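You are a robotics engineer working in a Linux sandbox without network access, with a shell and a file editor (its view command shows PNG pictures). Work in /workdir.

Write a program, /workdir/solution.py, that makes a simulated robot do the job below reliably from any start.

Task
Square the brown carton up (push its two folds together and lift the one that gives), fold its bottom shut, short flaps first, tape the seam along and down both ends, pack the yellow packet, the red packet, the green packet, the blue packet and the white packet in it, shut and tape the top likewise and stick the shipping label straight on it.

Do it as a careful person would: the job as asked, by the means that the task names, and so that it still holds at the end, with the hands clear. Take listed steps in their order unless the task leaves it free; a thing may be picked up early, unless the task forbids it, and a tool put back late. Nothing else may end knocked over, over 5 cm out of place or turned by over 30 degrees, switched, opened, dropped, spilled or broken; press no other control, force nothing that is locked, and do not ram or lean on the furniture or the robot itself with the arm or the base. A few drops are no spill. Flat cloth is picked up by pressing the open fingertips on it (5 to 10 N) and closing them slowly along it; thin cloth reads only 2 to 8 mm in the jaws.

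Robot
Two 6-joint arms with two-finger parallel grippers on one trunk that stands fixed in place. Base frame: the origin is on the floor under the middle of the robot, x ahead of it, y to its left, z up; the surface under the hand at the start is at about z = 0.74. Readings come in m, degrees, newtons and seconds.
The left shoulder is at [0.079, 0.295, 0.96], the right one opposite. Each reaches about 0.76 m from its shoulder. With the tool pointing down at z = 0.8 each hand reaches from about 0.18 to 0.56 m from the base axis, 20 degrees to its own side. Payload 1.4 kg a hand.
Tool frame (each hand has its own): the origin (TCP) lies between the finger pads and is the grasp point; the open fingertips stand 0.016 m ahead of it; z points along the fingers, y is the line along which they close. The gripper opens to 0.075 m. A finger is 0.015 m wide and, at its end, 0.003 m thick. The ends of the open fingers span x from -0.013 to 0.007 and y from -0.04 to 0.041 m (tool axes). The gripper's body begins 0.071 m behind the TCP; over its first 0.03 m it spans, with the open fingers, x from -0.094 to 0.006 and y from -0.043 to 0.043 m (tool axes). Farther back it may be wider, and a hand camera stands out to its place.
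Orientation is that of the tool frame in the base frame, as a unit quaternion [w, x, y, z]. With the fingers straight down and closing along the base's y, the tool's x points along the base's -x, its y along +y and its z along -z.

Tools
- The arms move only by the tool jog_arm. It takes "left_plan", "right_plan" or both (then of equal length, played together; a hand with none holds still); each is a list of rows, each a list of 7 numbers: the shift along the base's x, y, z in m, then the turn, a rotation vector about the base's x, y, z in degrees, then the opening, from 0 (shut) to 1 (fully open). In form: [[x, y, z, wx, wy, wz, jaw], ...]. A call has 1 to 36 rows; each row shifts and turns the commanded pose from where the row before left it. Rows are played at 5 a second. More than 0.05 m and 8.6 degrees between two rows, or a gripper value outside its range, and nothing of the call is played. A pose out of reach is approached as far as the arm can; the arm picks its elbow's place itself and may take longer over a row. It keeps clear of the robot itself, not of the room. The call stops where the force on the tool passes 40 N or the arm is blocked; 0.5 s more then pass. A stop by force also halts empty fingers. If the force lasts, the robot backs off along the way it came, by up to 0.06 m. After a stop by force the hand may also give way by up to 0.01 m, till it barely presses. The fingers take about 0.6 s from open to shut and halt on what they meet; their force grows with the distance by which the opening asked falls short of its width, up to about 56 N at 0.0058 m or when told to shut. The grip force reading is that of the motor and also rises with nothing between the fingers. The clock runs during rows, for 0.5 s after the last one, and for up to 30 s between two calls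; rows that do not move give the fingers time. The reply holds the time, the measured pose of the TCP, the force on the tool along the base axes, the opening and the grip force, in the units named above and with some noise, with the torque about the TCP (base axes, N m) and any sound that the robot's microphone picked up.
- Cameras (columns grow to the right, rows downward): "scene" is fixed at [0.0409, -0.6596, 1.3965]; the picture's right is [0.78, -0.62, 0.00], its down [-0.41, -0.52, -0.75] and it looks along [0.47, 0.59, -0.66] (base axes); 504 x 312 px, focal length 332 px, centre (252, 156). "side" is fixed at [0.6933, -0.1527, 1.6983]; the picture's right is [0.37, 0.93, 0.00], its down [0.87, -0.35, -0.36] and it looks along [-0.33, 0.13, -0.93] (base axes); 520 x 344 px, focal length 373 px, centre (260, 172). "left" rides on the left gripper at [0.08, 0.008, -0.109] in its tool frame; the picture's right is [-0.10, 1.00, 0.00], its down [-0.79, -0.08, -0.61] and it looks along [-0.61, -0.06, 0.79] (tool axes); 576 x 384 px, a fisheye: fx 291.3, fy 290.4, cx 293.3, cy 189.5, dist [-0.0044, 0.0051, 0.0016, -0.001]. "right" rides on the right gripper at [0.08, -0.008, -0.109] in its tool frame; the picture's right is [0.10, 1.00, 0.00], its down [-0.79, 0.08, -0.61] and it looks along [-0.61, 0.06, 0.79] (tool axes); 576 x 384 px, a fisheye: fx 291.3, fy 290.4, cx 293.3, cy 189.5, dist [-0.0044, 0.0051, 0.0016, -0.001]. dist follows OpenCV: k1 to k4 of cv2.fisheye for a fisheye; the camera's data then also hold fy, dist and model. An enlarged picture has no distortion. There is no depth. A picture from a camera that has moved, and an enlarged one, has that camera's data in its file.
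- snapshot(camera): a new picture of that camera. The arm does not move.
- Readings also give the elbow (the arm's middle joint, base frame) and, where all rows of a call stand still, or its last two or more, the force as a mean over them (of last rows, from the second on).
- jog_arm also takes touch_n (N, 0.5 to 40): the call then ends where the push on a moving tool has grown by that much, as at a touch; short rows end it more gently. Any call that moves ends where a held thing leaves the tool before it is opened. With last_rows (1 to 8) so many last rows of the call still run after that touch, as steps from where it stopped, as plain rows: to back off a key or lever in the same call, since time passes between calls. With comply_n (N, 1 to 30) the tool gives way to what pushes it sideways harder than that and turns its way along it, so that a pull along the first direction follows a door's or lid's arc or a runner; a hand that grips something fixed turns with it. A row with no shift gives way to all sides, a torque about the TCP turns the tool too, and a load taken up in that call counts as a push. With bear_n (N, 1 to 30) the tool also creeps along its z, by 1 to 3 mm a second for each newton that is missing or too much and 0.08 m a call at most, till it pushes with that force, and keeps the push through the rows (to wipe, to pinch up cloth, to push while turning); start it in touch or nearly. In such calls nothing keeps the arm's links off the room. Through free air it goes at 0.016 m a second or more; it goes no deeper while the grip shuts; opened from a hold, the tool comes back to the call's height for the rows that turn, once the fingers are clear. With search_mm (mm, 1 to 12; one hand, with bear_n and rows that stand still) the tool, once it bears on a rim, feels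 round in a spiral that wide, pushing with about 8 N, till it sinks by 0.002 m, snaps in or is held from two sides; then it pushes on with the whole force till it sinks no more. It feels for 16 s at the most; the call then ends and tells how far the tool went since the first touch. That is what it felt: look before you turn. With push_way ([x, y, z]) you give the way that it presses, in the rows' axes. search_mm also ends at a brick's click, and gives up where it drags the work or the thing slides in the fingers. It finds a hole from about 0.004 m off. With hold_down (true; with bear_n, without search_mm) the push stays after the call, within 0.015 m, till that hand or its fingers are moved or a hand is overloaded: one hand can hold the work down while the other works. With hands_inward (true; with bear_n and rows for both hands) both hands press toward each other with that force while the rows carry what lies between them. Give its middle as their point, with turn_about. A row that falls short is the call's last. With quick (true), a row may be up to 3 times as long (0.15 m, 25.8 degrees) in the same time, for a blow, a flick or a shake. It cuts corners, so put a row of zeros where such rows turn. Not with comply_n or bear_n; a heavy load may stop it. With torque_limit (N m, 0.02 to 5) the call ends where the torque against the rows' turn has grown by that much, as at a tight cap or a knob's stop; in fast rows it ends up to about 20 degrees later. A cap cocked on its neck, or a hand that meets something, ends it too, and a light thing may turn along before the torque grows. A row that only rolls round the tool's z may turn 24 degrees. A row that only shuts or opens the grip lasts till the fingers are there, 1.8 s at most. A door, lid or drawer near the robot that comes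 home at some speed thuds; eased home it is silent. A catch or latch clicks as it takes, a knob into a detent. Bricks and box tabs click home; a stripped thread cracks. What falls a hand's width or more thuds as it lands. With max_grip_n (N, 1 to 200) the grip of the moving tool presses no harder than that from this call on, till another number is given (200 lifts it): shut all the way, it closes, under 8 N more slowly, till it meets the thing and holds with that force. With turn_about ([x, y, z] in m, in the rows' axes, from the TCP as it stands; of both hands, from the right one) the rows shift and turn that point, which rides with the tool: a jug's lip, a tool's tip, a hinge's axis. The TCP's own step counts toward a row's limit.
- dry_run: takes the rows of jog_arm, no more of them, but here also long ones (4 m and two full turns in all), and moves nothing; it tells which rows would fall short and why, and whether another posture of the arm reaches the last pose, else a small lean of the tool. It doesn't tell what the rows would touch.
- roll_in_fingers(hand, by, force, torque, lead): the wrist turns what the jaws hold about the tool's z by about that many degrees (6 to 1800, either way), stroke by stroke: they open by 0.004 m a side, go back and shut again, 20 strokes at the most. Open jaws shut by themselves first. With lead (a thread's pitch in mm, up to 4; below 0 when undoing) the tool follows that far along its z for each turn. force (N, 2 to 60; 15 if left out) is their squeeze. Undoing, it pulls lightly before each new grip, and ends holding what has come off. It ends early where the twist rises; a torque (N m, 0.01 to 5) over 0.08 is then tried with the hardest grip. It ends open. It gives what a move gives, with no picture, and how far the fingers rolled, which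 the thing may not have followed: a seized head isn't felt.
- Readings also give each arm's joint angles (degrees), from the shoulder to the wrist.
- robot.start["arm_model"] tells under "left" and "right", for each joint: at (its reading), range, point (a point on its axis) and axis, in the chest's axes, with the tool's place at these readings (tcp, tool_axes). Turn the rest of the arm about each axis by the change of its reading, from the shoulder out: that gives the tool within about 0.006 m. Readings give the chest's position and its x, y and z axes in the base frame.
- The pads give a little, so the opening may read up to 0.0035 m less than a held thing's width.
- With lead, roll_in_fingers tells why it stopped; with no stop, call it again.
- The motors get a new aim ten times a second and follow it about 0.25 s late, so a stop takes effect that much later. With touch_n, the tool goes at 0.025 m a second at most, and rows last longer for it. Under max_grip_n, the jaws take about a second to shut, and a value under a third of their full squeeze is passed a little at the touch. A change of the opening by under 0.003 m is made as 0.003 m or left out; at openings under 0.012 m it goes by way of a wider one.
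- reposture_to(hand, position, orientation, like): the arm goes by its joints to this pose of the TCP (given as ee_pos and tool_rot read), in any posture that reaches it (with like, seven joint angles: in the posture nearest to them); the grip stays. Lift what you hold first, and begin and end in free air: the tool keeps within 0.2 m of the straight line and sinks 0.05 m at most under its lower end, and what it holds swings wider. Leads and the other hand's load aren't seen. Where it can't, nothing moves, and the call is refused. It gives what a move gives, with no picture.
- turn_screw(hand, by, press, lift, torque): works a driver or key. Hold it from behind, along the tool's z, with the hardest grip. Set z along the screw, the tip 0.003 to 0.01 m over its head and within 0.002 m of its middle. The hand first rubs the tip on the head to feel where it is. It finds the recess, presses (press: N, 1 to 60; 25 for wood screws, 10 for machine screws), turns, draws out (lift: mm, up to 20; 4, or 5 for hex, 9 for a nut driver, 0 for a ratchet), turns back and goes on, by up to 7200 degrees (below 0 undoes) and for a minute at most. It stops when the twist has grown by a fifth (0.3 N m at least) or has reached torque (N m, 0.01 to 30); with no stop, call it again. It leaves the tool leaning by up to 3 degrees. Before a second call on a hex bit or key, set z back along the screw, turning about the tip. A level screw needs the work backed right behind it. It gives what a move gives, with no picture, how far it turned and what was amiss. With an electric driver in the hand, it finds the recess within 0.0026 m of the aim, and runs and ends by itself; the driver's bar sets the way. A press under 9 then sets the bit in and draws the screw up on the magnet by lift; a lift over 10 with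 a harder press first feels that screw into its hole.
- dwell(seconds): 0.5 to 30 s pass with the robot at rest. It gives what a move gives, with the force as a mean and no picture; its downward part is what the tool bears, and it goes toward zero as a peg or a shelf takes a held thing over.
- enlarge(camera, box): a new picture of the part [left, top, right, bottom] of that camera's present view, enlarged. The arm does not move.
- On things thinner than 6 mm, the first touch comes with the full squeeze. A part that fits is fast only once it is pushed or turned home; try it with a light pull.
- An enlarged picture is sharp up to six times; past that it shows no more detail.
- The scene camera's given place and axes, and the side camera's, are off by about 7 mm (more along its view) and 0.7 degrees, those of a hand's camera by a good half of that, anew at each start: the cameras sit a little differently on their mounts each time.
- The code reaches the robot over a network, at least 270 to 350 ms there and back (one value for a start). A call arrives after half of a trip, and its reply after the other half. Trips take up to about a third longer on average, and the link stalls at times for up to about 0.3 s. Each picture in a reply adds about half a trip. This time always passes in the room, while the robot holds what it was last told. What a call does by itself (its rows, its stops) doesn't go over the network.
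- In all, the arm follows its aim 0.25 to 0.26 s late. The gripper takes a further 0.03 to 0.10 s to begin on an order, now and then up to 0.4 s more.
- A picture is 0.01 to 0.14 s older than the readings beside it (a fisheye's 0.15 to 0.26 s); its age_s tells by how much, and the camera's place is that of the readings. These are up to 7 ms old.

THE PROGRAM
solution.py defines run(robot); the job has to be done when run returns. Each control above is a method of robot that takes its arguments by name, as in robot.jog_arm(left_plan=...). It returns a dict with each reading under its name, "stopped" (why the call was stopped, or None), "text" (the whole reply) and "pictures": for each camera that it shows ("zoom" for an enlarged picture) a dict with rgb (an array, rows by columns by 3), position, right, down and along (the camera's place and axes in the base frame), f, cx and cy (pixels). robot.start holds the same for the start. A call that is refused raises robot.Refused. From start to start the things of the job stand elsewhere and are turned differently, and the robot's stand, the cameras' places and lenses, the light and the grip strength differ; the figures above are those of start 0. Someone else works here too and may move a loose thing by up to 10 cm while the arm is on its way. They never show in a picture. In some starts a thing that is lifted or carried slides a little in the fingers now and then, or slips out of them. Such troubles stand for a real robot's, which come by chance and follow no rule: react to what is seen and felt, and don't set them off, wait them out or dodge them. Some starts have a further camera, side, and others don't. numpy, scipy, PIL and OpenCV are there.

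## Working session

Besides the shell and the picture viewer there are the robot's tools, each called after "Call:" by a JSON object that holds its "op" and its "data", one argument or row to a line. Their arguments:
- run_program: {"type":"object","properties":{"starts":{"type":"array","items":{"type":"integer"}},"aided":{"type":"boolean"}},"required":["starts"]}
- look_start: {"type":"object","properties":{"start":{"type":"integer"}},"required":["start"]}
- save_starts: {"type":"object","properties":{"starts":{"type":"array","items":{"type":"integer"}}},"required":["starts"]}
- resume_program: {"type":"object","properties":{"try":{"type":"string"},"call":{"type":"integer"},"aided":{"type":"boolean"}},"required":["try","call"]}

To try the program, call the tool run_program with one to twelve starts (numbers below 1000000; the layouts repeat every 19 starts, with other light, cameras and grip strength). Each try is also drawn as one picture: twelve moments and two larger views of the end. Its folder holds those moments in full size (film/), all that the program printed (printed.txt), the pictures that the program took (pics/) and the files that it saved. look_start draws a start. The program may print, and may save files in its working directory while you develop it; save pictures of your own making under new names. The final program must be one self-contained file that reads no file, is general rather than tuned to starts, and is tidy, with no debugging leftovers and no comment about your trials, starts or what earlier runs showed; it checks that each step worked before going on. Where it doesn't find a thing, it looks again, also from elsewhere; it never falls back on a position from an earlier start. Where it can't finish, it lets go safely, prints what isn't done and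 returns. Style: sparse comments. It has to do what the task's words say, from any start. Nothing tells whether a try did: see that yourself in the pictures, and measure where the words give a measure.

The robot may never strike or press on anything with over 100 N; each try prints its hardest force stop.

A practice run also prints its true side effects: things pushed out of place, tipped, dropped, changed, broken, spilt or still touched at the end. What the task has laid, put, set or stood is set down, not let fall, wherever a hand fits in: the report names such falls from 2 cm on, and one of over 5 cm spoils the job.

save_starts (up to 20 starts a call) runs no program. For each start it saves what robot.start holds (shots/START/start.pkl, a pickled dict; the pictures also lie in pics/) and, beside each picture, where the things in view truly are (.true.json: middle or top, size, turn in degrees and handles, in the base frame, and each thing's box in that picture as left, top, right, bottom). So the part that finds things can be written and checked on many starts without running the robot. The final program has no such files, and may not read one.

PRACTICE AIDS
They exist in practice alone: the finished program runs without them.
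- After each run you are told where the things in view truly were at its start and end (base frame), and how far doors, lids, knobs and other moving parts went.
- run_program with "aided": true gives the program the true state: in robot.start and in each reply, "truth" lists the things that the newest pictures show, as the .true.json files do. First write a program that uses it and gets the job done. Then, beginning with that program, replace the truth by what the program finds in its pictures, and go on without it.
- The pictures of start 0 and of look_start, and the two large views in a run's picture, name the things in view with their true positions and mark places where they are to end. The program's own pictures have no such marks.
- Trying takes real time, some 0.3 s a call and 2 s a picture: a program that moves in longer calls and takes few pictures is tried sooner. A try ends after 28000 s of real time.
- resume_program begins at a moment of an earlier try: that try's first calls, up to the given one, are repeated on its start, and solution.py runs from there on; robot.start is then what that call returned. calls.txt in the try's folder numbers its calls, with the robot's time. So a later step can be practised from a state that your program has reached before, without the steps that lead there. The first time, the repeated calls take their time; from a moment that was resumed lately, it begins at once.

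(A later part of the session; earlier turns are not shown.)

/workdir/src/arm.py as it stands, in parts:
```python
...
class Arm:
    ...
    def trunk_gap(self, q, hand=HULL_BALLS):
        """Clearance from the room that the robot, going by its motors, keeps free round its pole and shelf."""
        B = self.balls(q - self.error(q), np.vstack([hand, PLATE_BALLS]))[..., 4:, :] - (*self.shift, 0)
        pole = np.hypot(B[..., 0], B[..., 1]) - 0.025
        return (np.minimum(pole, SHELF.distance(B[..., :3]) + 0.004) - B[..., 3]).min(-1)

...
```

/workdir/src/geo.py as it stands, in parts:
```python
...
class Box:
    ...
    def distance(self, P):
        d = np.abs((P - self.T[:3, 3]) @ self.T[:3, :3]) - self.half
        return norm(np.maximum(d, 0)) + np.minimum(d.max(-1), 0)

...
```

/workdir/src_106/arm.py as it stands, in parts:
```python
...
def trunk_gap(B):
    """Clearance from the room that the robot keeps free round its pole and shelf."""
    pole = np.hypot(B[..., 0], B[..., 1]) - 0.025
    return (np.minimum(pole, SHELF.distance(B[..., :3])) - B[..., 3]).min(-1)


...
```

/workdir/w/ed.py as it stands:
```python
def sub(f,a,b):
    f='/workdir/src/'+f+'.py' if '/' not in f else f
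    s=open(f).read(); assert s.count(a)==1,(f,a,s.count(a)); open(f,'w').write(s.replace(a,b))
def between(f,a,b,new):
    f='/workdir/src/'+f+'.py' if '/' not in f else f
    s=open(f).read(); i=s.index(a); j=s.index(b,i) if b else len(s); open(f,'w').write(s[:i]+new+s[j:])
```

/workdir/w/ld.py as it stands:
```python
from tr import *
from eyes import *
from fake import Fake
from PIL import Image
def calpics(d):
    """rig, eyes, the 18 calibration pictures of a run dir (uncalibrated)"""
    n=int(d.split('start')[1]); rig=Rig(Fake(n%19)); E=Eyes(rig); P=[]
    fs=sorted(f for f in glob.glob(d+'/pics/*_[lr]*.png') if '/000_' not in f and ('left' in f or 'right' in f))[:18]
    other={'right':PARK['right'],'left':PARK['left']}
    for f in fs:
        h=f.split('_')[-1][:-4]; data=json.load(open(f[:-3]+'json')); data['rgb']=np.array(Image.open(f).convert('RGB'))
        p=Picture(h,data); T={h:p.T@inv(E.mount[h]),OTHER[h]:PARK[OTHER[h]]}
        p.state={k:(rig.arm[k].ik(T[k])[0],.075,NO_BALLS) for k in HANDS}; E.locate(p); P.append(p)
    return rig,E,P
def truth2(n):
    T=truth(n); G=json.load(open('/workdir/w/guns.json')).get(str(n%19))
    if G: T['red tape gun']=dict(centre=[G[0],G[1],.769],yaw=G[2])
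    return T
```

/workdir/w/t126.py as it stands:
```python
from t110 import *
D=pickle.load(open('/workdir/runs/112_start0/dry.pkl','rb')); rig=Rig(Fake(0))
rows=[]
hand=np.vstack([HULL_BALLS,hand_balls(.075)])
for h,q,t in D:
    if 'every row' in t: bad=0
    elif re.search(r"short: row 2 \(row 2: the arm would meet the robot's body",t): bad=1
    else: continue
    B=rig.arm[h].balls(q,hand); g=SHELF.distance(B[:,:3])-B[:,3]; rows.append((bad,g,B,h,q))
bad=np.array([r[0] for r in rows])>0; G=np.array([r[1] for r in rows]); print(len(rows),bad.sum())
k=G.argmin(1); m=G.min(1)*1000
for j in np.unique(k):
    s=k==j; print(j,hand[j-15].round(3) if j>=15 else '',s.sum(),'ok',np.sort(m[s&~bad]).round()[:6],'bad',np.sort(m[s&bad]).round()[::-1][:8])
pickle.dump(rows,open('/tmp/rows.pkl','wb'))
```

```bash
cd /workdir/w; python3 t126.py; cat ../src/room.py
```

```text
476 213
14  6 ok [-13.  -1.  -0.   5.   7.] bad [-15.]
15 [0.    0.    0.008 0.008] 12 ok [-9. -6. -5. -4. -4. -2.] bad []
17 [-0.02   0.    -0.035  0.03 ] 2 ok [0.] bad [-15.]
18 [-0.02   0.025 -0.07   0.03 ] 2 ok [-1.] bad [-9.]
19 [-0.02  -0.025 -0.07   0.03 ] 4 ok [-3. -2. -1.] bad [-2.]
20 [-0.07   0.025 -0.07   0.028] 4 ok [1. 1. 3.] bad [-16.]
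21 [-0.07  -0.025 -0.07   0.028] 5 ok [1. 1. 2.] bad [-7. -9.]
22 [-0.044  0.    -0.11   0.033] 2 ok [] bad [-1. -6.]
23 [-0.044  0.    -0.145  0.036] 4 ok [-14.  -8.   4.] bad [-10.]
25 [ 0.05  0.   -0.12  0.01] 2 ok [-14.   1.] bad []
26 [ 0.085  0.    -0.12   0.017] 119 ok [-12. -11. -11.  -8.  -7.  -6.] bad [ 1. -1. -1. -4. -4. -5. -6. -7.]
27 [0.004 0.04  0.013 0.002] 45 ok [-16. -12. -11. -10. -10.  -9.] bad [ -2.  -3.  -4.  -6.  -7.  -8.  -9. -11.]
28 [-0.005  0.04   0.013  0.002] 18 ok [-3.  1.  1.  1.  3.  4.] bad [ -1.  -2.  -6.  -8.  -9. -10. -11. -13.]
29 [0.003 0.041 0.002 0.004] 4 ok [3.] bad [-6. -8. -9.]
30 [-0.015  0.041  0.002  0.004] 5 ok [-0.  6.  6.  8.] bad [-10.]
31 [ 0.002  0.042 -0.011  0.004] 2 ok [-2.  6.] bad []
33 [-0.027  0.042 -0.011  0.004] 4 ok [-5. -3. -0.  5.] bad []
34 [-0.001  0.044 -0.026  0.007] 18 ok [-5. -5.  1.  2.  6.  6.] bad [-4. -5. -6. -6. -7. -7. -8. -9.]
36 [-0.039  0.044 -0.026  0.007] 6 ok [-0.  3.] bad [ -9. -11. -13. -16.]
37 [-0.003  0.047 -0.043  0.01 ] 13 ok [-1.  4.  5.  7.] bad [ -3.  -7.  -8.  -9.  -9. -11. -12. -12.]
38 [-0.03   0.047 -0.043  0.01 ] 1 ok [-6.] bad []
39 [-0.057  0.047 -0.043  0.01 ] 11 ok [-3.  1.  2.  4.] bad [ -7.  -7.  -8. -10. -10. -14. -14.]
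40 [-0.005  0.048 -0.061  0.011] 16 ok [4. 6. 6.] bad [-1. -3. -3. -3. -4. -5. -7. -8.]
41 [-0.032  0.048 -0.061  0.011] 1 ok [] bad [-1.]
43 [-0.083  0.048 -0.061  0.011] 18 ok [-3. -2.  5.  5.  5.  7.] bad [ 0.  0. -1. -1. -2. -6. -8. -8.]
44 [ 0.004 -0.04   0.013  0.002] 38 ok [-13. -12. -10.  -7.  -4.  -4.] bad [ -6.  -6.  -7.  -7.  -7.  -7.  -8. -10.]
45 [-0.005 -0.04   0.013  0.002] 13 ok [-8. -4. -1. -0.  0.  7.] bad [ -5.  -6.  -9.  -9. -10. -16.]
46 [ 0.003 -0.041  0.002  0.004] 2 ok [-2.] bad [-12.]
47 [-0.015 -0.041  0.002  0.004] 6 ok [-0.] bad [ -6.  -8. -10. -10. -12.]
48 [ 0.002 -0.042 -0.011  0.004] 7 ok [-5. -4. -3. -3.  4.] bad [-13. -14.]
50 [-0.027 -0.042 -0.011  0.004] 4 ok [-2.  8.] bad [ -3. -14.]
51 [-0.001 -0.044 -0.026  0.007] 7 ok [3. 3. 8.] bad [ -3.  -5.  -6. -10.]
53 [-0.039 -0.044 -0.026  0.007] 8 ok [-7. -2.  0.  1.  5.] bad [ -8. -13. -16.]
54 [-0.003 -0.047 -0.043  0.01 ] 6 ok [2. 6. 6. 8.] bad [ -6. -10.]
55 [-0.03  -0.047 -0.043  0.01 ] 1 ok [] bad [-10.]
56 [-0.057 -0.047 -0.043  0.01 ] 7 ok [-5.  1.  2.] bad [ -7.  -9. -12. -12.]
57 [-0.005 -0.048 -0.061  0.011] 18 ok [3. 4. 6.] bad [-1. -3. -3. -3. -4. -4. -7. -7.]
59 [-0.058 -0.048 -0.061  0.011] 2 ok [-1.] bad [-6.]
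60 [-0.083 -0.048 -0.061  0.011] 20 ok [2. 2. 4. 5. 5. 7.] bad [  5.   4.   0.  -1.  -3.  -7.  -9. -10.]
61 [-0.005 -0.032 -0.08   0.012] 2 ok [-0.] bad [-6.]
63 [-0.005  0.032 -0.08   0.012] 1 ok [] bad [-6.]
67 [-0.083 -0.032 -0.08   0.012] 5 ok [-0.  3.] bad [  1.  -9. -15.]
69 [-0.083  0.032 -0.08   0.012] 5 ok [2. 5.] bad [ 3. -2. -3.]
from sight import *

# ---------------------------------------------------------------- the room

UNEXPLORED = [Box(pose((0.65, 0, TABLE)), (1, 2, 0.2)), Box(pose((0.8, 0, 0.9)), (0.44, 2, 0.6))]
RESTING = (PACKET, PACKET[[0, 2, 1]], PACKET[[1, 2, 0]])
FEEDER_IN_LABEL = pose((0, 0.026, -0.0375))
GOOD = 0.5


def step_in(profile, first, last):
    """The index from first to last at which a profile rises most."""
    return max(range(max(first, 3), min(last, len(profile) - 3)), key=lambda k: sum(profile[k:k + 3]) - sum(profile[k - 3:k]))


def shift_between(A, B):
    return norm((A - B)[:3, 3]) + 0.001 * abs(wrap(heading(A[:, 0]) - heading(B[:, 0]), 180))


def outline(box):
    return [apply(box.T, p) for p in block(2 * box.half + 0.01)]


class Room:
    """What stands where, as far as it has been seen."""

    def __init__(self, rig):
        self.rig, self.eyes = rig, Eyes(rig)
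        self.where, self.size, self.carton = {}, {colour: PACKET for colour in COLOURS}, None
        self.guesses, self.views, self.missing = [], [], set()
        self.edge = self.right_edge = self.wood = None
        rig.things['unexplored'] = UNEXPLORED

    def parts(self, name, T):
        if name == 'gun':
            return [Box(T @ pose(middle), size) for middle, size in GUN_BOXES]
        if name == 'label':
            return [Box(T @ FEEDER_IN_LABEL, FEEDER), Box(T, (*LABEL, 0.002))]
        return [Box(T, self.size[name])]

    def put(self, name, T):
        self.where[name], self.rig.things[name] = T, self.parts(name, T)

    def put_carton(self, carton):
        self.carton, self.rig.things['carton'] = carton, carton.boxes()

    def tour(self, spread=0):
        """Pictures of the whole table by both hands."""
        pictures = []
        for h in HANDS:
            self.rig.park(OTHER[h])
            for q in LOOKING_POSTURES + self.rig.rng.uniform(-spread, spread, LOOKING_POSTURES.shape):
                self.rig.travel(h, q, STROKE)
                pictures.append(self.eyes.take(h))
        return pictures

    def viewpoint(self, h, points, earlier, ignore):
        """A posture from which the camera has a free view of the points, unlike the earlier ones."""
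        rig, arm, n, between = self.rig, self.rig.arm[h], 3000, self.rig.rng.uniform
        middle = points.mean(0)
        radius = norm(points - middle).max()
        turn, up, tilt, roll = np.radians([between(0, 360, n), between(40, 88, n), between(10, 26, n), between(0, 360, n)])
        way = np.stack([np.cos(turn) * np.cos(up), np.sin(turn) * np.cos(up), np.sin(up)], -1)
        sight = np.stack([-np.sin(tilt), between(-0.25, 0.25, n), np.cos(tilt)], -1)
        R = tool(-way, np.stack([np.cos(roll), np.sin(roll), 0 * roll], -1)) @ np.swapaxes(tool(sight, X), 1, 2)
        eye = middle + way * (between(0.2, 0.33, (n, 1)) + 0.7 * radius)
        q, margin = arm.ik(pose(eye - R @ self.eyes.mount[h][:3, 3], R))
        keep = (margin > 6) & (np.abs(q[:, 4] - 90) < 65) & (eye[:, 0] > SHELF.half[0])
        q, eye, way, R = q[keep], eye[keep], way[keep], R[keep] @ self.eyes.mount[h][:3, :3]
        seen = self.eyes.bare[h].shows((points - eye[:, None]) @ R)
        cost = norm((q - rig.joints(h)) * (1.5, 1.5, 1, 0.7, 0.7, 0.5)) / 500 + 0.5 * norm(eye - middle)
        for picture in earlier:
            cost += 2 * np.maximum(way @ unit(picture.T[:3, 3] - middle) - 0.7, 0)
        best = np.argsort(cost - seen.mean(1))[:150]
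        best = best[rig.clearance(h, q[best], jaw=STROKE) > 0.025][:40]
        require(len(best), f'the {h} hand finds no place to look from')
        rays = points[:, None] + (eye[best, None, None] - points[:, None]) * np.linspace(0.05, 0.95, 16)[:, None]
        rays = np.pad(rays, ((0, 0),) * 3 + ((0, 1),), constant_values=0.008)
        other = rig.arm[OTHER[h]].balls(rig.joints(OTHER[h]))
        clear = (gap(rays, other) > 0) & (box_gap(rays, rig.boxes(('unexplored', *ignore))) > 0)
        return q[best[np.argmin(cost[best] - (seen[best] & clear).mean(1))]]

    def look(self, hands, points, ignore, earlier=()):
        pictures = []
        for h in hands:
            self.rig.travel(h, self.viewpoint(h, points, [*earlier, *pictures], ignore), STROKE)
            pictures.append(self.eyes.take(h))
            self.rig.idle.add(h)
        return pictures

    def clutter(self, but=()):
        """Polygons that may look like card."""
        boxes = [box for name, boxes in self.rig.things.items() if name not in ('carton', 'unexplored', *but) for box in boxes]
        return [traced(rectangle(0.1, 1.2, self.wood - 0.005, 1, TABLE), 10)] + [p for box in boxes for p in outline(box)]

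    def survey(self, pictures):
        table, card = (fused(pictures, kind, TABLE) for kind in ('table', 'card'))
        row, column = (lambda x: round((x - SEARCH_CORNER[0]) / SEARCH_RES)), (lambda y: round((y - SEARCH_CORNER[1]) / SEARCH_RES))
        top = np.maximum(table, card)
        near = step_in(top[:, column(-0.5):column(0.3)].mean(1), row(0.1), row(0.36))
        wood = step_in((card - table)[near + 3:near + 110].mean(0), column(0.1), column(0.5))
        right = step_in(top[near + 3:near + 70].mean(0), wood - 235, wood - 215)
        self.edge = SEARCH_CORNER[0] + near * SEARCH_RES
        self.right_edge, self.wood = SEARCH_CORNER[1] + vec(right, wood) * SEARCH_RES
        x, y, yaw = grid(self.edge + np.arange(0.36, 0.6, 0.012), self.wood - np.arange(0.25, 0.72, 0.015), range(-15, 16, 3)).T
        sheet = leaflet_among(pictures, placed(x, y, TABLE, yaw)) @ LEAFLET_SLOPE
        self.rig.things['leaflet'] = [Box(sheet @ pose((0.15, 0, -0.045)), (0.32, 0.44, 0.1))]
        for name in ('gun', 'label', 'green', 'blue', 'red', 'yellow', 'white'):
            if not self.pick_out(name, pictures):
                self.hunt(name)
        x, y, yaw = search(pictures, FLAT_SHAPE, TABLE, range(-175, 0, 5), 1, lambda x, y: y < self.wood - 0.15)[0]
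        self.put_carton(Carton(x, y, yaw, shear=FLAT_SHEAR))
        self.fit_carton(best_views(pictures, self.carton.shape(), 5), [self.carton])
        del self.rig.things['unexplored']

    def forms(self, name, tumbled):
        """(shape, height of its origin, size) for the ways in which a thing may lie."""
        if name in COLOURS:
            return ([(packet_shape(name, size), TABLE + size[2] / 2, size) for size in RESTING] if tumbled
                    else [(packet_shape(name), TABLE + PACKET[2] / 2, PACKET)])
        return [(GUN_SHAPE, TABLE + 0.029, None) if name == 'gun' else (LABEL_SHAPE, TABLE + FEEDER[2], None)]

    def on_flat(self, x, y):
        flat = self.carton
        return flat is not None and flat.shear > 80 and bool((np.abs(apply(inv(flat.at(0)), (x, y, 0))[:2]) < (0.2, 0.13)).all())

    def pick_out(self, name, pictures, near=None, tumbled=False):
        """Finds a thing in pictures, anywhere or where it was; True if it is there."""
        others = self.rig.boxes((name, 'carton', 'unexplored', *self.missing))
        yaws = range(-140, -39, 10) if name == 'label' else range(0, 360, 10)

        def vacant(x, y):
            free = [box.distance(np.stack([x, y, 0 * x + TABLE + 0.02], -1)) > 0.012 for box in others] + [x > self.edge]
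            if tumbled and name in self.where:
                free.append(np.hypot(x - self.where[name][0, 3], y - self.where[name][1, 3]) < 0.28)
            return np.all(free, 0)

        results = []
        for shape, z, size in self.forms(name, tumbled):
            for start in search(pictures, shape, z, yaws, 3, vacant) if near is None else [vec(*near[:2, 3], heading(near[:, 0]))]:
                def place(v):
                    return placed(v[0], v[1], z + 0.01 * (name in COLOURS and self.on_flat(*start[:2])), v[2])

                views = best_views(pictures, moved(shape, place(start)), 4)
                if len(views) > tumbled:
                    v, quality = fit(views, lambda v: moved(shape, place(v)), start, (0.006, 0.006, 4))
                    if (near is not None or vacant(*v[:2])) and (size is None or colour_of(views, place(v), size) == name):
                        results.append((quality, place(v), size))
                        if quality > 0.7:
                            break
        quality, T, size = max(results, key=lambda r: r[0], default=(0, None, None))
        if quality < GOOD:
            return False
        self.size[name] = size
        self.put(name, T)
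        self.missing.discard(name)
        return True

    def again(self, name, pictures):
        """Finds a thing that has been seen before."""
        return any(self.pick_out(name, pictures, near, tumbled) for tumbled in (False, True)[:1 + (name in COLOURS)]
                   for near in (self.where[name], None))

    def check(self, h, name):
        """Makes sure of a thing's place with this hand's camera, from where it is or else from better places."""
        picture, before = self.eyes.take(h), self.where[name]
        if self.pick_out(name, [picture], before) and shift_between(before, self.where[name]) < 0.02:
            return True
        self.put(name, before)
        if not self.again(name, [picture] + self.look([h, h], circle(before[:3, 3], 0.12, 8), ignore=[name])):
            self.lose(name, before[:3, 3])
            raise Trouble(f'the {name} is not where it was')
        return False

    def drag(self, h, name, top, way):
        """A fingertip on a thing's top draws it this way along the table."""
        rig, out = self.rig, level(heading(top - self.rig.arm[h].base))
        path = [rig.arm[h].nearest(tip(top + s * way, tool(out * tan(30) - Z, -out)), keep=8) for s in np.linspace(0, 1, 6)]
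        rig.travel(h, rig.arm[h].nearest(hover(path[0], 0.05)), 0)
        rig.move(h, [hover(path[0], 0.01), Press(path[0], -Z * 8)], step=0.008, hold=1)
        self.put(name, shifted(self.where[name], way))
        rig.move(h, [Press(T, 5 * unit(way) - Z * 9) for T in path], step=0.008, hold=1)
        rig.move(h, [path[-1], hover(path[-1], 0.06)], step=0.012)
        self.hunt(name)

    def lose(self, name, near):
        self.where[name] = placed(*near[:2], TABLE, 0)
        self.rig.things[name] = [Box(self.where[name], (0.2, 0.2, 0.12))]
        self.missing.add(name)

    def in_carton(self, colour, pictures):
        """Finds a packet that lies in the open carton."""
        a, w, layer, yaw = grid(np.linspace(-0.07, 0.07, 15), np.linspace(-0.04, 0.04, 9), (0.5, 1.5), range(0, 180, 45)).T
        places = self.carton.at(FLOOR) @ placed(a, w, layer * PACKET[2], yaw)
        shares = np.max([coloured(p, colour, places, PACKET) for p in pictures], 0)
        if shares.max() < (0.6 if colour == 'white' else 0.3):
            return False
        self.put(colour, places[shares.argmax()])
        self.missing.discard(colour)
        return True

    def hunt(self, name):
        """Looks for a thing round its last place, in the carton and then all over the table."""
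        inside = name in COLOURS and self.carton and self.carton.standing and self.carton.floored
        places = [vec(self.edge + x, y, TABLE) for y in (0.2, -0.05, -0.4) for x in (0.13, 0.37)]
        if name in self.where:
            last = self.where[name][:3, 3]
            places = [last] + ([self.carton.at(FLOOR)[:3, 3]] if inside else []) + sorted(places, key=lambda p: norm(p - last))
        for place in places:
            h, within = 'left' if place[1] > -0.1 else 'right', inside and self.carton.covers(place)
            self.rig.park(OTHER[h])
            pictures = self.look([h, h], circle(place, 0.07 if within else 0.12, 8), ignore=[name])
            if within and self.in_carton(name, pictures):
                return
            if any(self.pick_out(name, pictures, None, tumbled) for tumbled in (False, True)[:1 + (name in COLOURS)]):
                return
        raise Trouble(f'the {name} is nowhere to be seen')

    def fit_carton(self, pictures, guesses, free=(), reach=0.0):
        """Fits the best of the guesses, tried within reach of where they stand; True if that matches."""
        names, clutter = ('x', 'y', 'yaw', *free), self.clutter()
        windows = [Window(p, guesses[0].shape(), reach + 0.1, clutter) for p in pictures]
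        span = np.arange(-reach, reach + 0.001, 0.03)
        guesses = [replace(c, x=c.x + dx, y=c.y + dy) for c in guesses for dx, dy in grid(span, span)]
        guess = max(guesses, key=lambda c: sum(w.score(shape) for shape in [c.shape()] for w in windows))

        def carton_at(v):
            carton = replace(guess, **dict(zip(names, map(float, v))))
            return replace(carton, shear=FLAT_SHEAR if carton.shear > 80 else max(carton.shear, -45))

        v, quality = fit(pictures, lambda v: carton_at(v).shape(), [getattr(guess, name) for name in names],
                         (0.012, 0.012, 4) + (8,) * len(free), clutter)
        if quality > GOOD:
            self.put_carton(carton_at(v))
        return quality > GOOD

    def see_carton(self, hands=HANDS, free=()):
        guesses, self.views, reach = self.guesses or [self.carton], [], 0
        for _ in range(3):
            self.views += self.look(hands, guesses[0].plates()[[0, 1, 3, 4, 6, 7, 9, 10], 2:].reshape(-1, 3), ignore=['carton'])
            if not self.fit_carton(self.views, guesses, free, reach):
                reach += 0.12
            elif min(math.hypot(c.x - self.carton.x, c.y - self.carton.y) for c in guesses) > 0.05:
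                guesses, reach = [self.carton] + guesses, 0
            else:
                if any(c.floored and not c.standing for c in guesses):
                    self.tell_way_up()
                self.guesses = []
                return self.carton
        raise Trouble('the carton is not as expected')

    def band(self, z, across):
        return apply(self.carton.at(z), grid(np.linspace(-0.11, 0.11, 23), np.linspace(-across, across, 5), [0]))

    def on_top(self, kind, z, across):
        """How much of a band along the carton's top shows this kind of surface in the last views."""
        seen = votes(self.views, kind, self.band(z, across))
        return (seen > 0).sum() / max((seen != 0).sum(), 1)

    def seam_taped(self):
        """Glare hides the tape's colour, but not in the same place in every view."""
        seam = self.band(self.see_carton().rim()[2, 3], 0.004)
        for hands in ((), HANDS, HANDS):
            self.views += self.look(hands, seam[::8], ['carton'], self.views)
            if np.any([votes([p], 'tape', seam) > 0 for p in self.views], 0).mean() > 0.9:
                return True
        return False

    def tell_way_up(self):
        """With one end shut the outline is much the same every way up, but the top is taped, plain or open."""
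        seen = self.carton
        if self.on_top('tape', TABLE + 0.189, 0.01) > 0.4:
            carton = Carton(seen.x, seen.y, seen.yaw, standing=True, near=90, far=90, ends=90)
        else:
            carton = Carton(seen.x, seen.y, seen.yaw, standing=self.on_top('lit', TABLE + 0.18, 0.05) < 0.55, floored=True)
        if carton != seen and not self.fit_carton(self.views, [carton]):
            self.put_carton(carton)
```

```bash
cd /workdir/w; cat > /tmp/e.py <<'E'
from ed import *
sub('arm',"np.vstack([hand, PLATE_BALLS]))[..., 4:, :]","np.vstack([hand, PLATE_BALLS + (0, 0, 0, 0.004)]))[..., 4:, :]")
sub('arm',"SHELF.distance(B[..., :3]) + 0.004)","SHELF.distance(B[..., :3]))")
E
PYTHONPATH=. python3 /tmp/e.py; (timeout 560 python3 sim.py 0 1 2 3 4 5 6 7 8 > /tmp/s1.txt 2>&1 &) ; timeout 560 python3 sim.py 9 10 11 12 13 14 15 16 17 18 > /tmp/s2.txt 2>&1; sleep 5; cat /tmp/s1.txt /tmp/s2.txt | cut -c1-250; cat sim.py
```

```text
0 e0.16 w0.30 | lG lW | | | | | slide(0.42 -0.18 -75) | | rY | lR rR | lG rG | lB rB | lW rW | | | | | | t [948] cpu 27
1 e0.16 w0.35 | | | slide(0.41 -0.18 -80) | | | slide(0.42 -0.18 -75) | | lY rY | lR rR | lG rG | lB rB | lW rW | | | | | | t [964] cpu 26
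2 e0.22 w0.30 | lG rW lW | | slide(0.41 -0.18 -80) | | | slide(0.42 -0.18 -75) | | lY rY | lR rR | lG rG | lB rB | lW rW | | | | | | t [1040] cpu 29
3 e0.26 w0.20 | lY lG rW lW | | | | | slide(0.42 -0.18 -75) | | rY | rR | lG rG | lB rB | lW rW | | | | | | t [974] cpu 26
4 e0.31 w0.30 | lY rW lW | | | slide(0.41 -0.18 -40) | | slide(0.42 -0.18 -75) | | lY rY | lR rR | lG rG | lB rB | lW rW | | | | | | t [1010] cpu 27
5 e0.26 w0.20 | lY lG rW lW | | | | | slide(0.42 -0.18 -75) | | rY | rR | lG rG | lB rB | lW rW | | | | | | t [980] cpu 25
6 e0.22 w0.20 | lY lG rW lW | | slide(0.47 -0.28 -80) | | | slide(0.42 -0.18 -75) | | lY rY | rR | lG rG | lB rB | lW rW | | | | | | t [1015] cpu 27
7 e0.16 w0.20 | lW | drag(0.33 -0.26 -94) | slide(0.36 -0.28 -90) | | | slide(0.39 -0.18 -75) | | lY rY | rR | rG | lB rB | lW rW | tape it 8 slide(0.42 -0.16 -45) | | slide(0.35 -0.24 -40) | | | t [999] cpu 35
8 e0.16 w0.34 | lW | | slide(0.41 -0.18 -80) | | | slide(0.42 -0.18 -75) | | rY | lR rR | lG rG | lB rB | lW rW | | | | | | t [943] cpu 23
9 e0.16 w0.30 | lW | | slide(0.39 -0.22 -80) | | | slide(0.42 -0.18 -75) | | rY | lR rR | lG rG | lB rB | lW rW | | | | | | t [945] cpu 24
10 e0.26 w0.35 | lY rW lW | | | | | slide(0.42 -0.16 -75) | | rY | lR rR | lG rG | lB rB | lW rW | | | | | | t [988] cpu 25
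11 e0.21 w0.30 | lY rW lW | | | | | slide(0.42 -0.18 -75) | | lY rY | lR rR | lG rG | lB rB | lW rW | | | | | | t [1003] cpu 27
12 e0.16 w0.30 | | | slide(0.39 -0.22 -80) | | | slide(0.42 -0.18 -75) | | lY rY | lR rR | lG rG | lB rB | lW rW | | | | | | t [956] cpu 28
13 e0.16 w0.25 | lG rW lW | | slide(0.36 -0.24 -90) | | | slide(0.42 -0.18 -75) | | lY rY | lR rR | rG | lB rB | lW rW | | | | | | t [1002] cpu 34
14 e0.21 w0.25 | lG rW lW | | slide(0.36 -0.24 -90) | | | slide(0.42 -0.18 -75) | | lY rY | rR | lG rG | lB rB | lW rW | | | | | | t [988] cpu 31
15 e0.16 w0.15 | lY lG lW | | slide(0.36 -0.28 -90) | | | slide(0.42 -0.18 -70) | | lY rY | lR rR | lG rG | lB rB | lW rW | | | slide(0.39 -0.26 -40) | | | t [1046] cpu 43
16 e0.16 w0.25 | lW | drag(0.38 -0.20 -65) | slide(0.39 -0.22 -80) | | | slide(0.42 -0.18 -75) | | lY rY | lR rR | lG rG | lB rB | lW rW | | | | | | t [965] cpu 30
17 e0.22 w0.36 | lG lW | | slide(0.41 -0.18 -80) | | | slide(0.42 -0.16 -75) | | rY | lR rR | lG rG | lB rB | lW rW | | | | | | t [979] cpu 23
18 e0.32 w0.15 | lY lG rW lW | drag(0.47 -0.28 -90) | | slide(0.41 -0.18 -40) | | slide(0.42 -0.18 -75) | | rY | lR rR | lG rG | lB rB | lW rW | | | | | | t [1038] cpu 22
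"""kinematic rehearsal of the whole job: beliefs are truth"""
from ld import *
import job, room, carton, things, geo, rig as rigm
from job import *
def gunof(n):
    T=truth2(n)
    if 'red tape gun' in T: t=T['red tape gun']; return placed(*t['centre'],t['yaw'])
    c=T['brown carton']; p=apply(placed(*c['centre'],c['yaw']),vec(.29,0,0)); return placed(p[0]-.02,p[1]-.085,.769,4)
EDGE={4:.312,18:.316,3:.264,5:.264,10:.264,2:.216,6:.216}
def fuzz(R,r,n):
    g=np.random.default_rng(n); U=g.uniform
    R.edge=g.choice((.16,.16,.16,.21,.21,.26,.31)); R.wood=g.choice((.15,.2,.25,.3,.3,.35)); R.right_edge=R.wood-.9; o=vec(R.edge,R.wood)
    for _ in range(3000):
        r.things={}; at=lambda x,y,z,yaw:placed(o[0]+x,o[1]+y,z,yaw)
        R.put_carton(Carton(o[0]+U(.125,.24),o[1]+U(-.5,-.44),U(-100,-55) if U()<.5 else U(-95,-85),shear=87)); R.put('gun',at(U(.16,.3),U(-.79,-.75),.769,U(-14,24)))
        R.put('label',at(U(.35,.44),U(-.17,-.105),.815,U(-120,-58)))
        for c,(x,y) in zip(COLOURS,((.09,-.18),(.1,-.06),(.23,-.185),(.25,-.05),(.365,-.33))): R.put(c,at(x+U(-.05,.05),y+U(-.045,.045),.757,U(0,360) if c!='white' else U(-115,-65)))
        r.things['leaflet']=[Box(at(U(.42,.5),U(-.53,-.35),TABLE,U(-12,9))@LEAFLET_SLOPE@pose((0.15,0,-0.045)),(0.32,0.44,0.1))]
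        pts={k:np.vstack([np.vstack(outline(b)) for b in B]) for k,B in r.things.items() if k!='leaflet'}
        if all(b.distance(pts[k]).min()>.002 for k in pts for k2,B in r.things.items() if k2!=k for b in B) and min(norm(R.where['white'][:2,3]-(.06,y)) for y in(.3,-.3))<.66: return
    raise SystemExit('no layout')
def setup(n):
    seed,n=n,n%19
    f=Fake(n); J=Job(f); R=J.room; T=truth2(n); r=J.rig
    R.edge=EDGE.get(n,.16); R.put('gun',gunof(n)); R.wood={0:.3,1:.352,2:.304,3:.2,4:.296,6:.196,7:.196,8:.344,9:.3,10:.352}.get(n,round((T['shipping label']['centre'][1]+.145)/.05)*.05); R.wood=max(R.wood,.2); R.right_edge=R.wood-.9
    for c in COLOURS: t=T[c+' packet']; R.put(c,placed(*t['centre'],t['yaw']))
    t=T['shipping label']; R.put('label',placed(*t['centre'],t['yaw']))
    t=T['brown carton']; p=apply(placed(*t['centre'],t['yaw']),X*.0855); R.put_carton(Carton(p[0],p[1],t['yaw'],shear=87))
    r.things['leaflet']=[Box(placed(max(T['white packet']['centre'][0]+.06,R.edge+.43),R.wood-.49,TABLE,0)@LEAFLET_SLOPE@pose((0.15,0,-0.045)),(0.32,0.44,0.1))]; del r.things['unexplored']
    D=pickle.load(open('/workdir/states/survey%d.pkl'%n,'rb')); R.edge,R.wood,R.right_edge=(D['room'][k] for k in('edge','wood','right_edge')); r.things['leaflet']=D['rig']['things']['leaflet']; R.put('gun',D['room']['where']['gun'])
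    if seed>=1000: fuzz(R,r,seed)
    R.again=R.pick_out=lambda *a:True; R.fit_carton=lambda p,g,*a:R.put_carton(g[0]) or True; J.tape.sight=lambda *a:None; r.weigh=lambda *a:None; things.fit=lambda p,f,v,s:(vec(*v),1); things.coloured=lambda *a:1; J.packets.print_in_fingers=lambda *a:np.ones(1); R.seam_taped=lambda:bool(R.see_carton()); R.hunt=lambda n:None; R.on_top=lambda k,*a:1; R.tell_way_up=lambda:None; sk=J.tape.stroke; J.tape.stroke=lambda *a,**k:sk(*a,**k)+'rip rip snap'; J.carton.squeeze=lambda a:.03; R.eyes.take=lambda h:type('P',(),dict(T=r.tool(h)@R.eyes.mount[h]))
    r.grip0=r.grip
    def grip(h,jaw,force=None,hold=3):
        if jaw==0 and force: jaw={13:.05,200:.022}.get(force,.003)
        r.grip0(h,jaw,force,hold); return jaw
    r.grip=grip
    return f,J
def wrapfits():
    f0=carton.first_that_fits
    def f1(options,ease,enough,what):
        o=f0(options,ease,enough,what); e=ease(o)
        if e<enough: LOG.append('%s %.0f'%(what[:12],e))
        return o
    carton.first_that_fits=things.first_that_fits=f1
LOG=[]
_req=carton.require
def _r(ok,msg):
    if not any(w in msg for w in ('not flat under','does not go down')): _req(ok,msg)
carton.require=things.require=_r
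if __name__=='__main__':
  import traceback; wrapfits()
  for n in map(int,sys.argv[1:]):
    f,J=setup(n); LOG.clear(); t0=time.process_time(); ts=[]
    for o,name in((J.packets,'pick'),(J.carton,'slide'),(J.carton,'drag')):
        def w(*a,g=getattr(o,name),name=name): LOG.append(a[0][0]+a[1][0].upper() if name=='pick' else name+'(%.2f %.2f %.0f)'%(a[0][-1].x,a[0][-1].y,a[0][-1].yaw)); return g(*a)
        setattr(o,name,w)
    for k,(what,step,*a) in enumerate(J.steps()[1:]):
        for turn in range(3):
            try:
                if turn: J.recover()
                step(*a); ts.append(round(f.t)); LOG.append('|'); break
            except Trouble as e: print(n,'FAIL' if turn==2 else 'retry',what,':',e,[l.name+':%d'%l.lineno for l in traceback.extract_tb(e.__traceback__)[1:]])
        else: break
    print(n,'e%.2f w%.2f'%(J.room.edge,J.room.wood),' '.join(LOG),'t',ts[-1:], 'cpu %.0f'%(time.process_time()-t0),flush=True)
```

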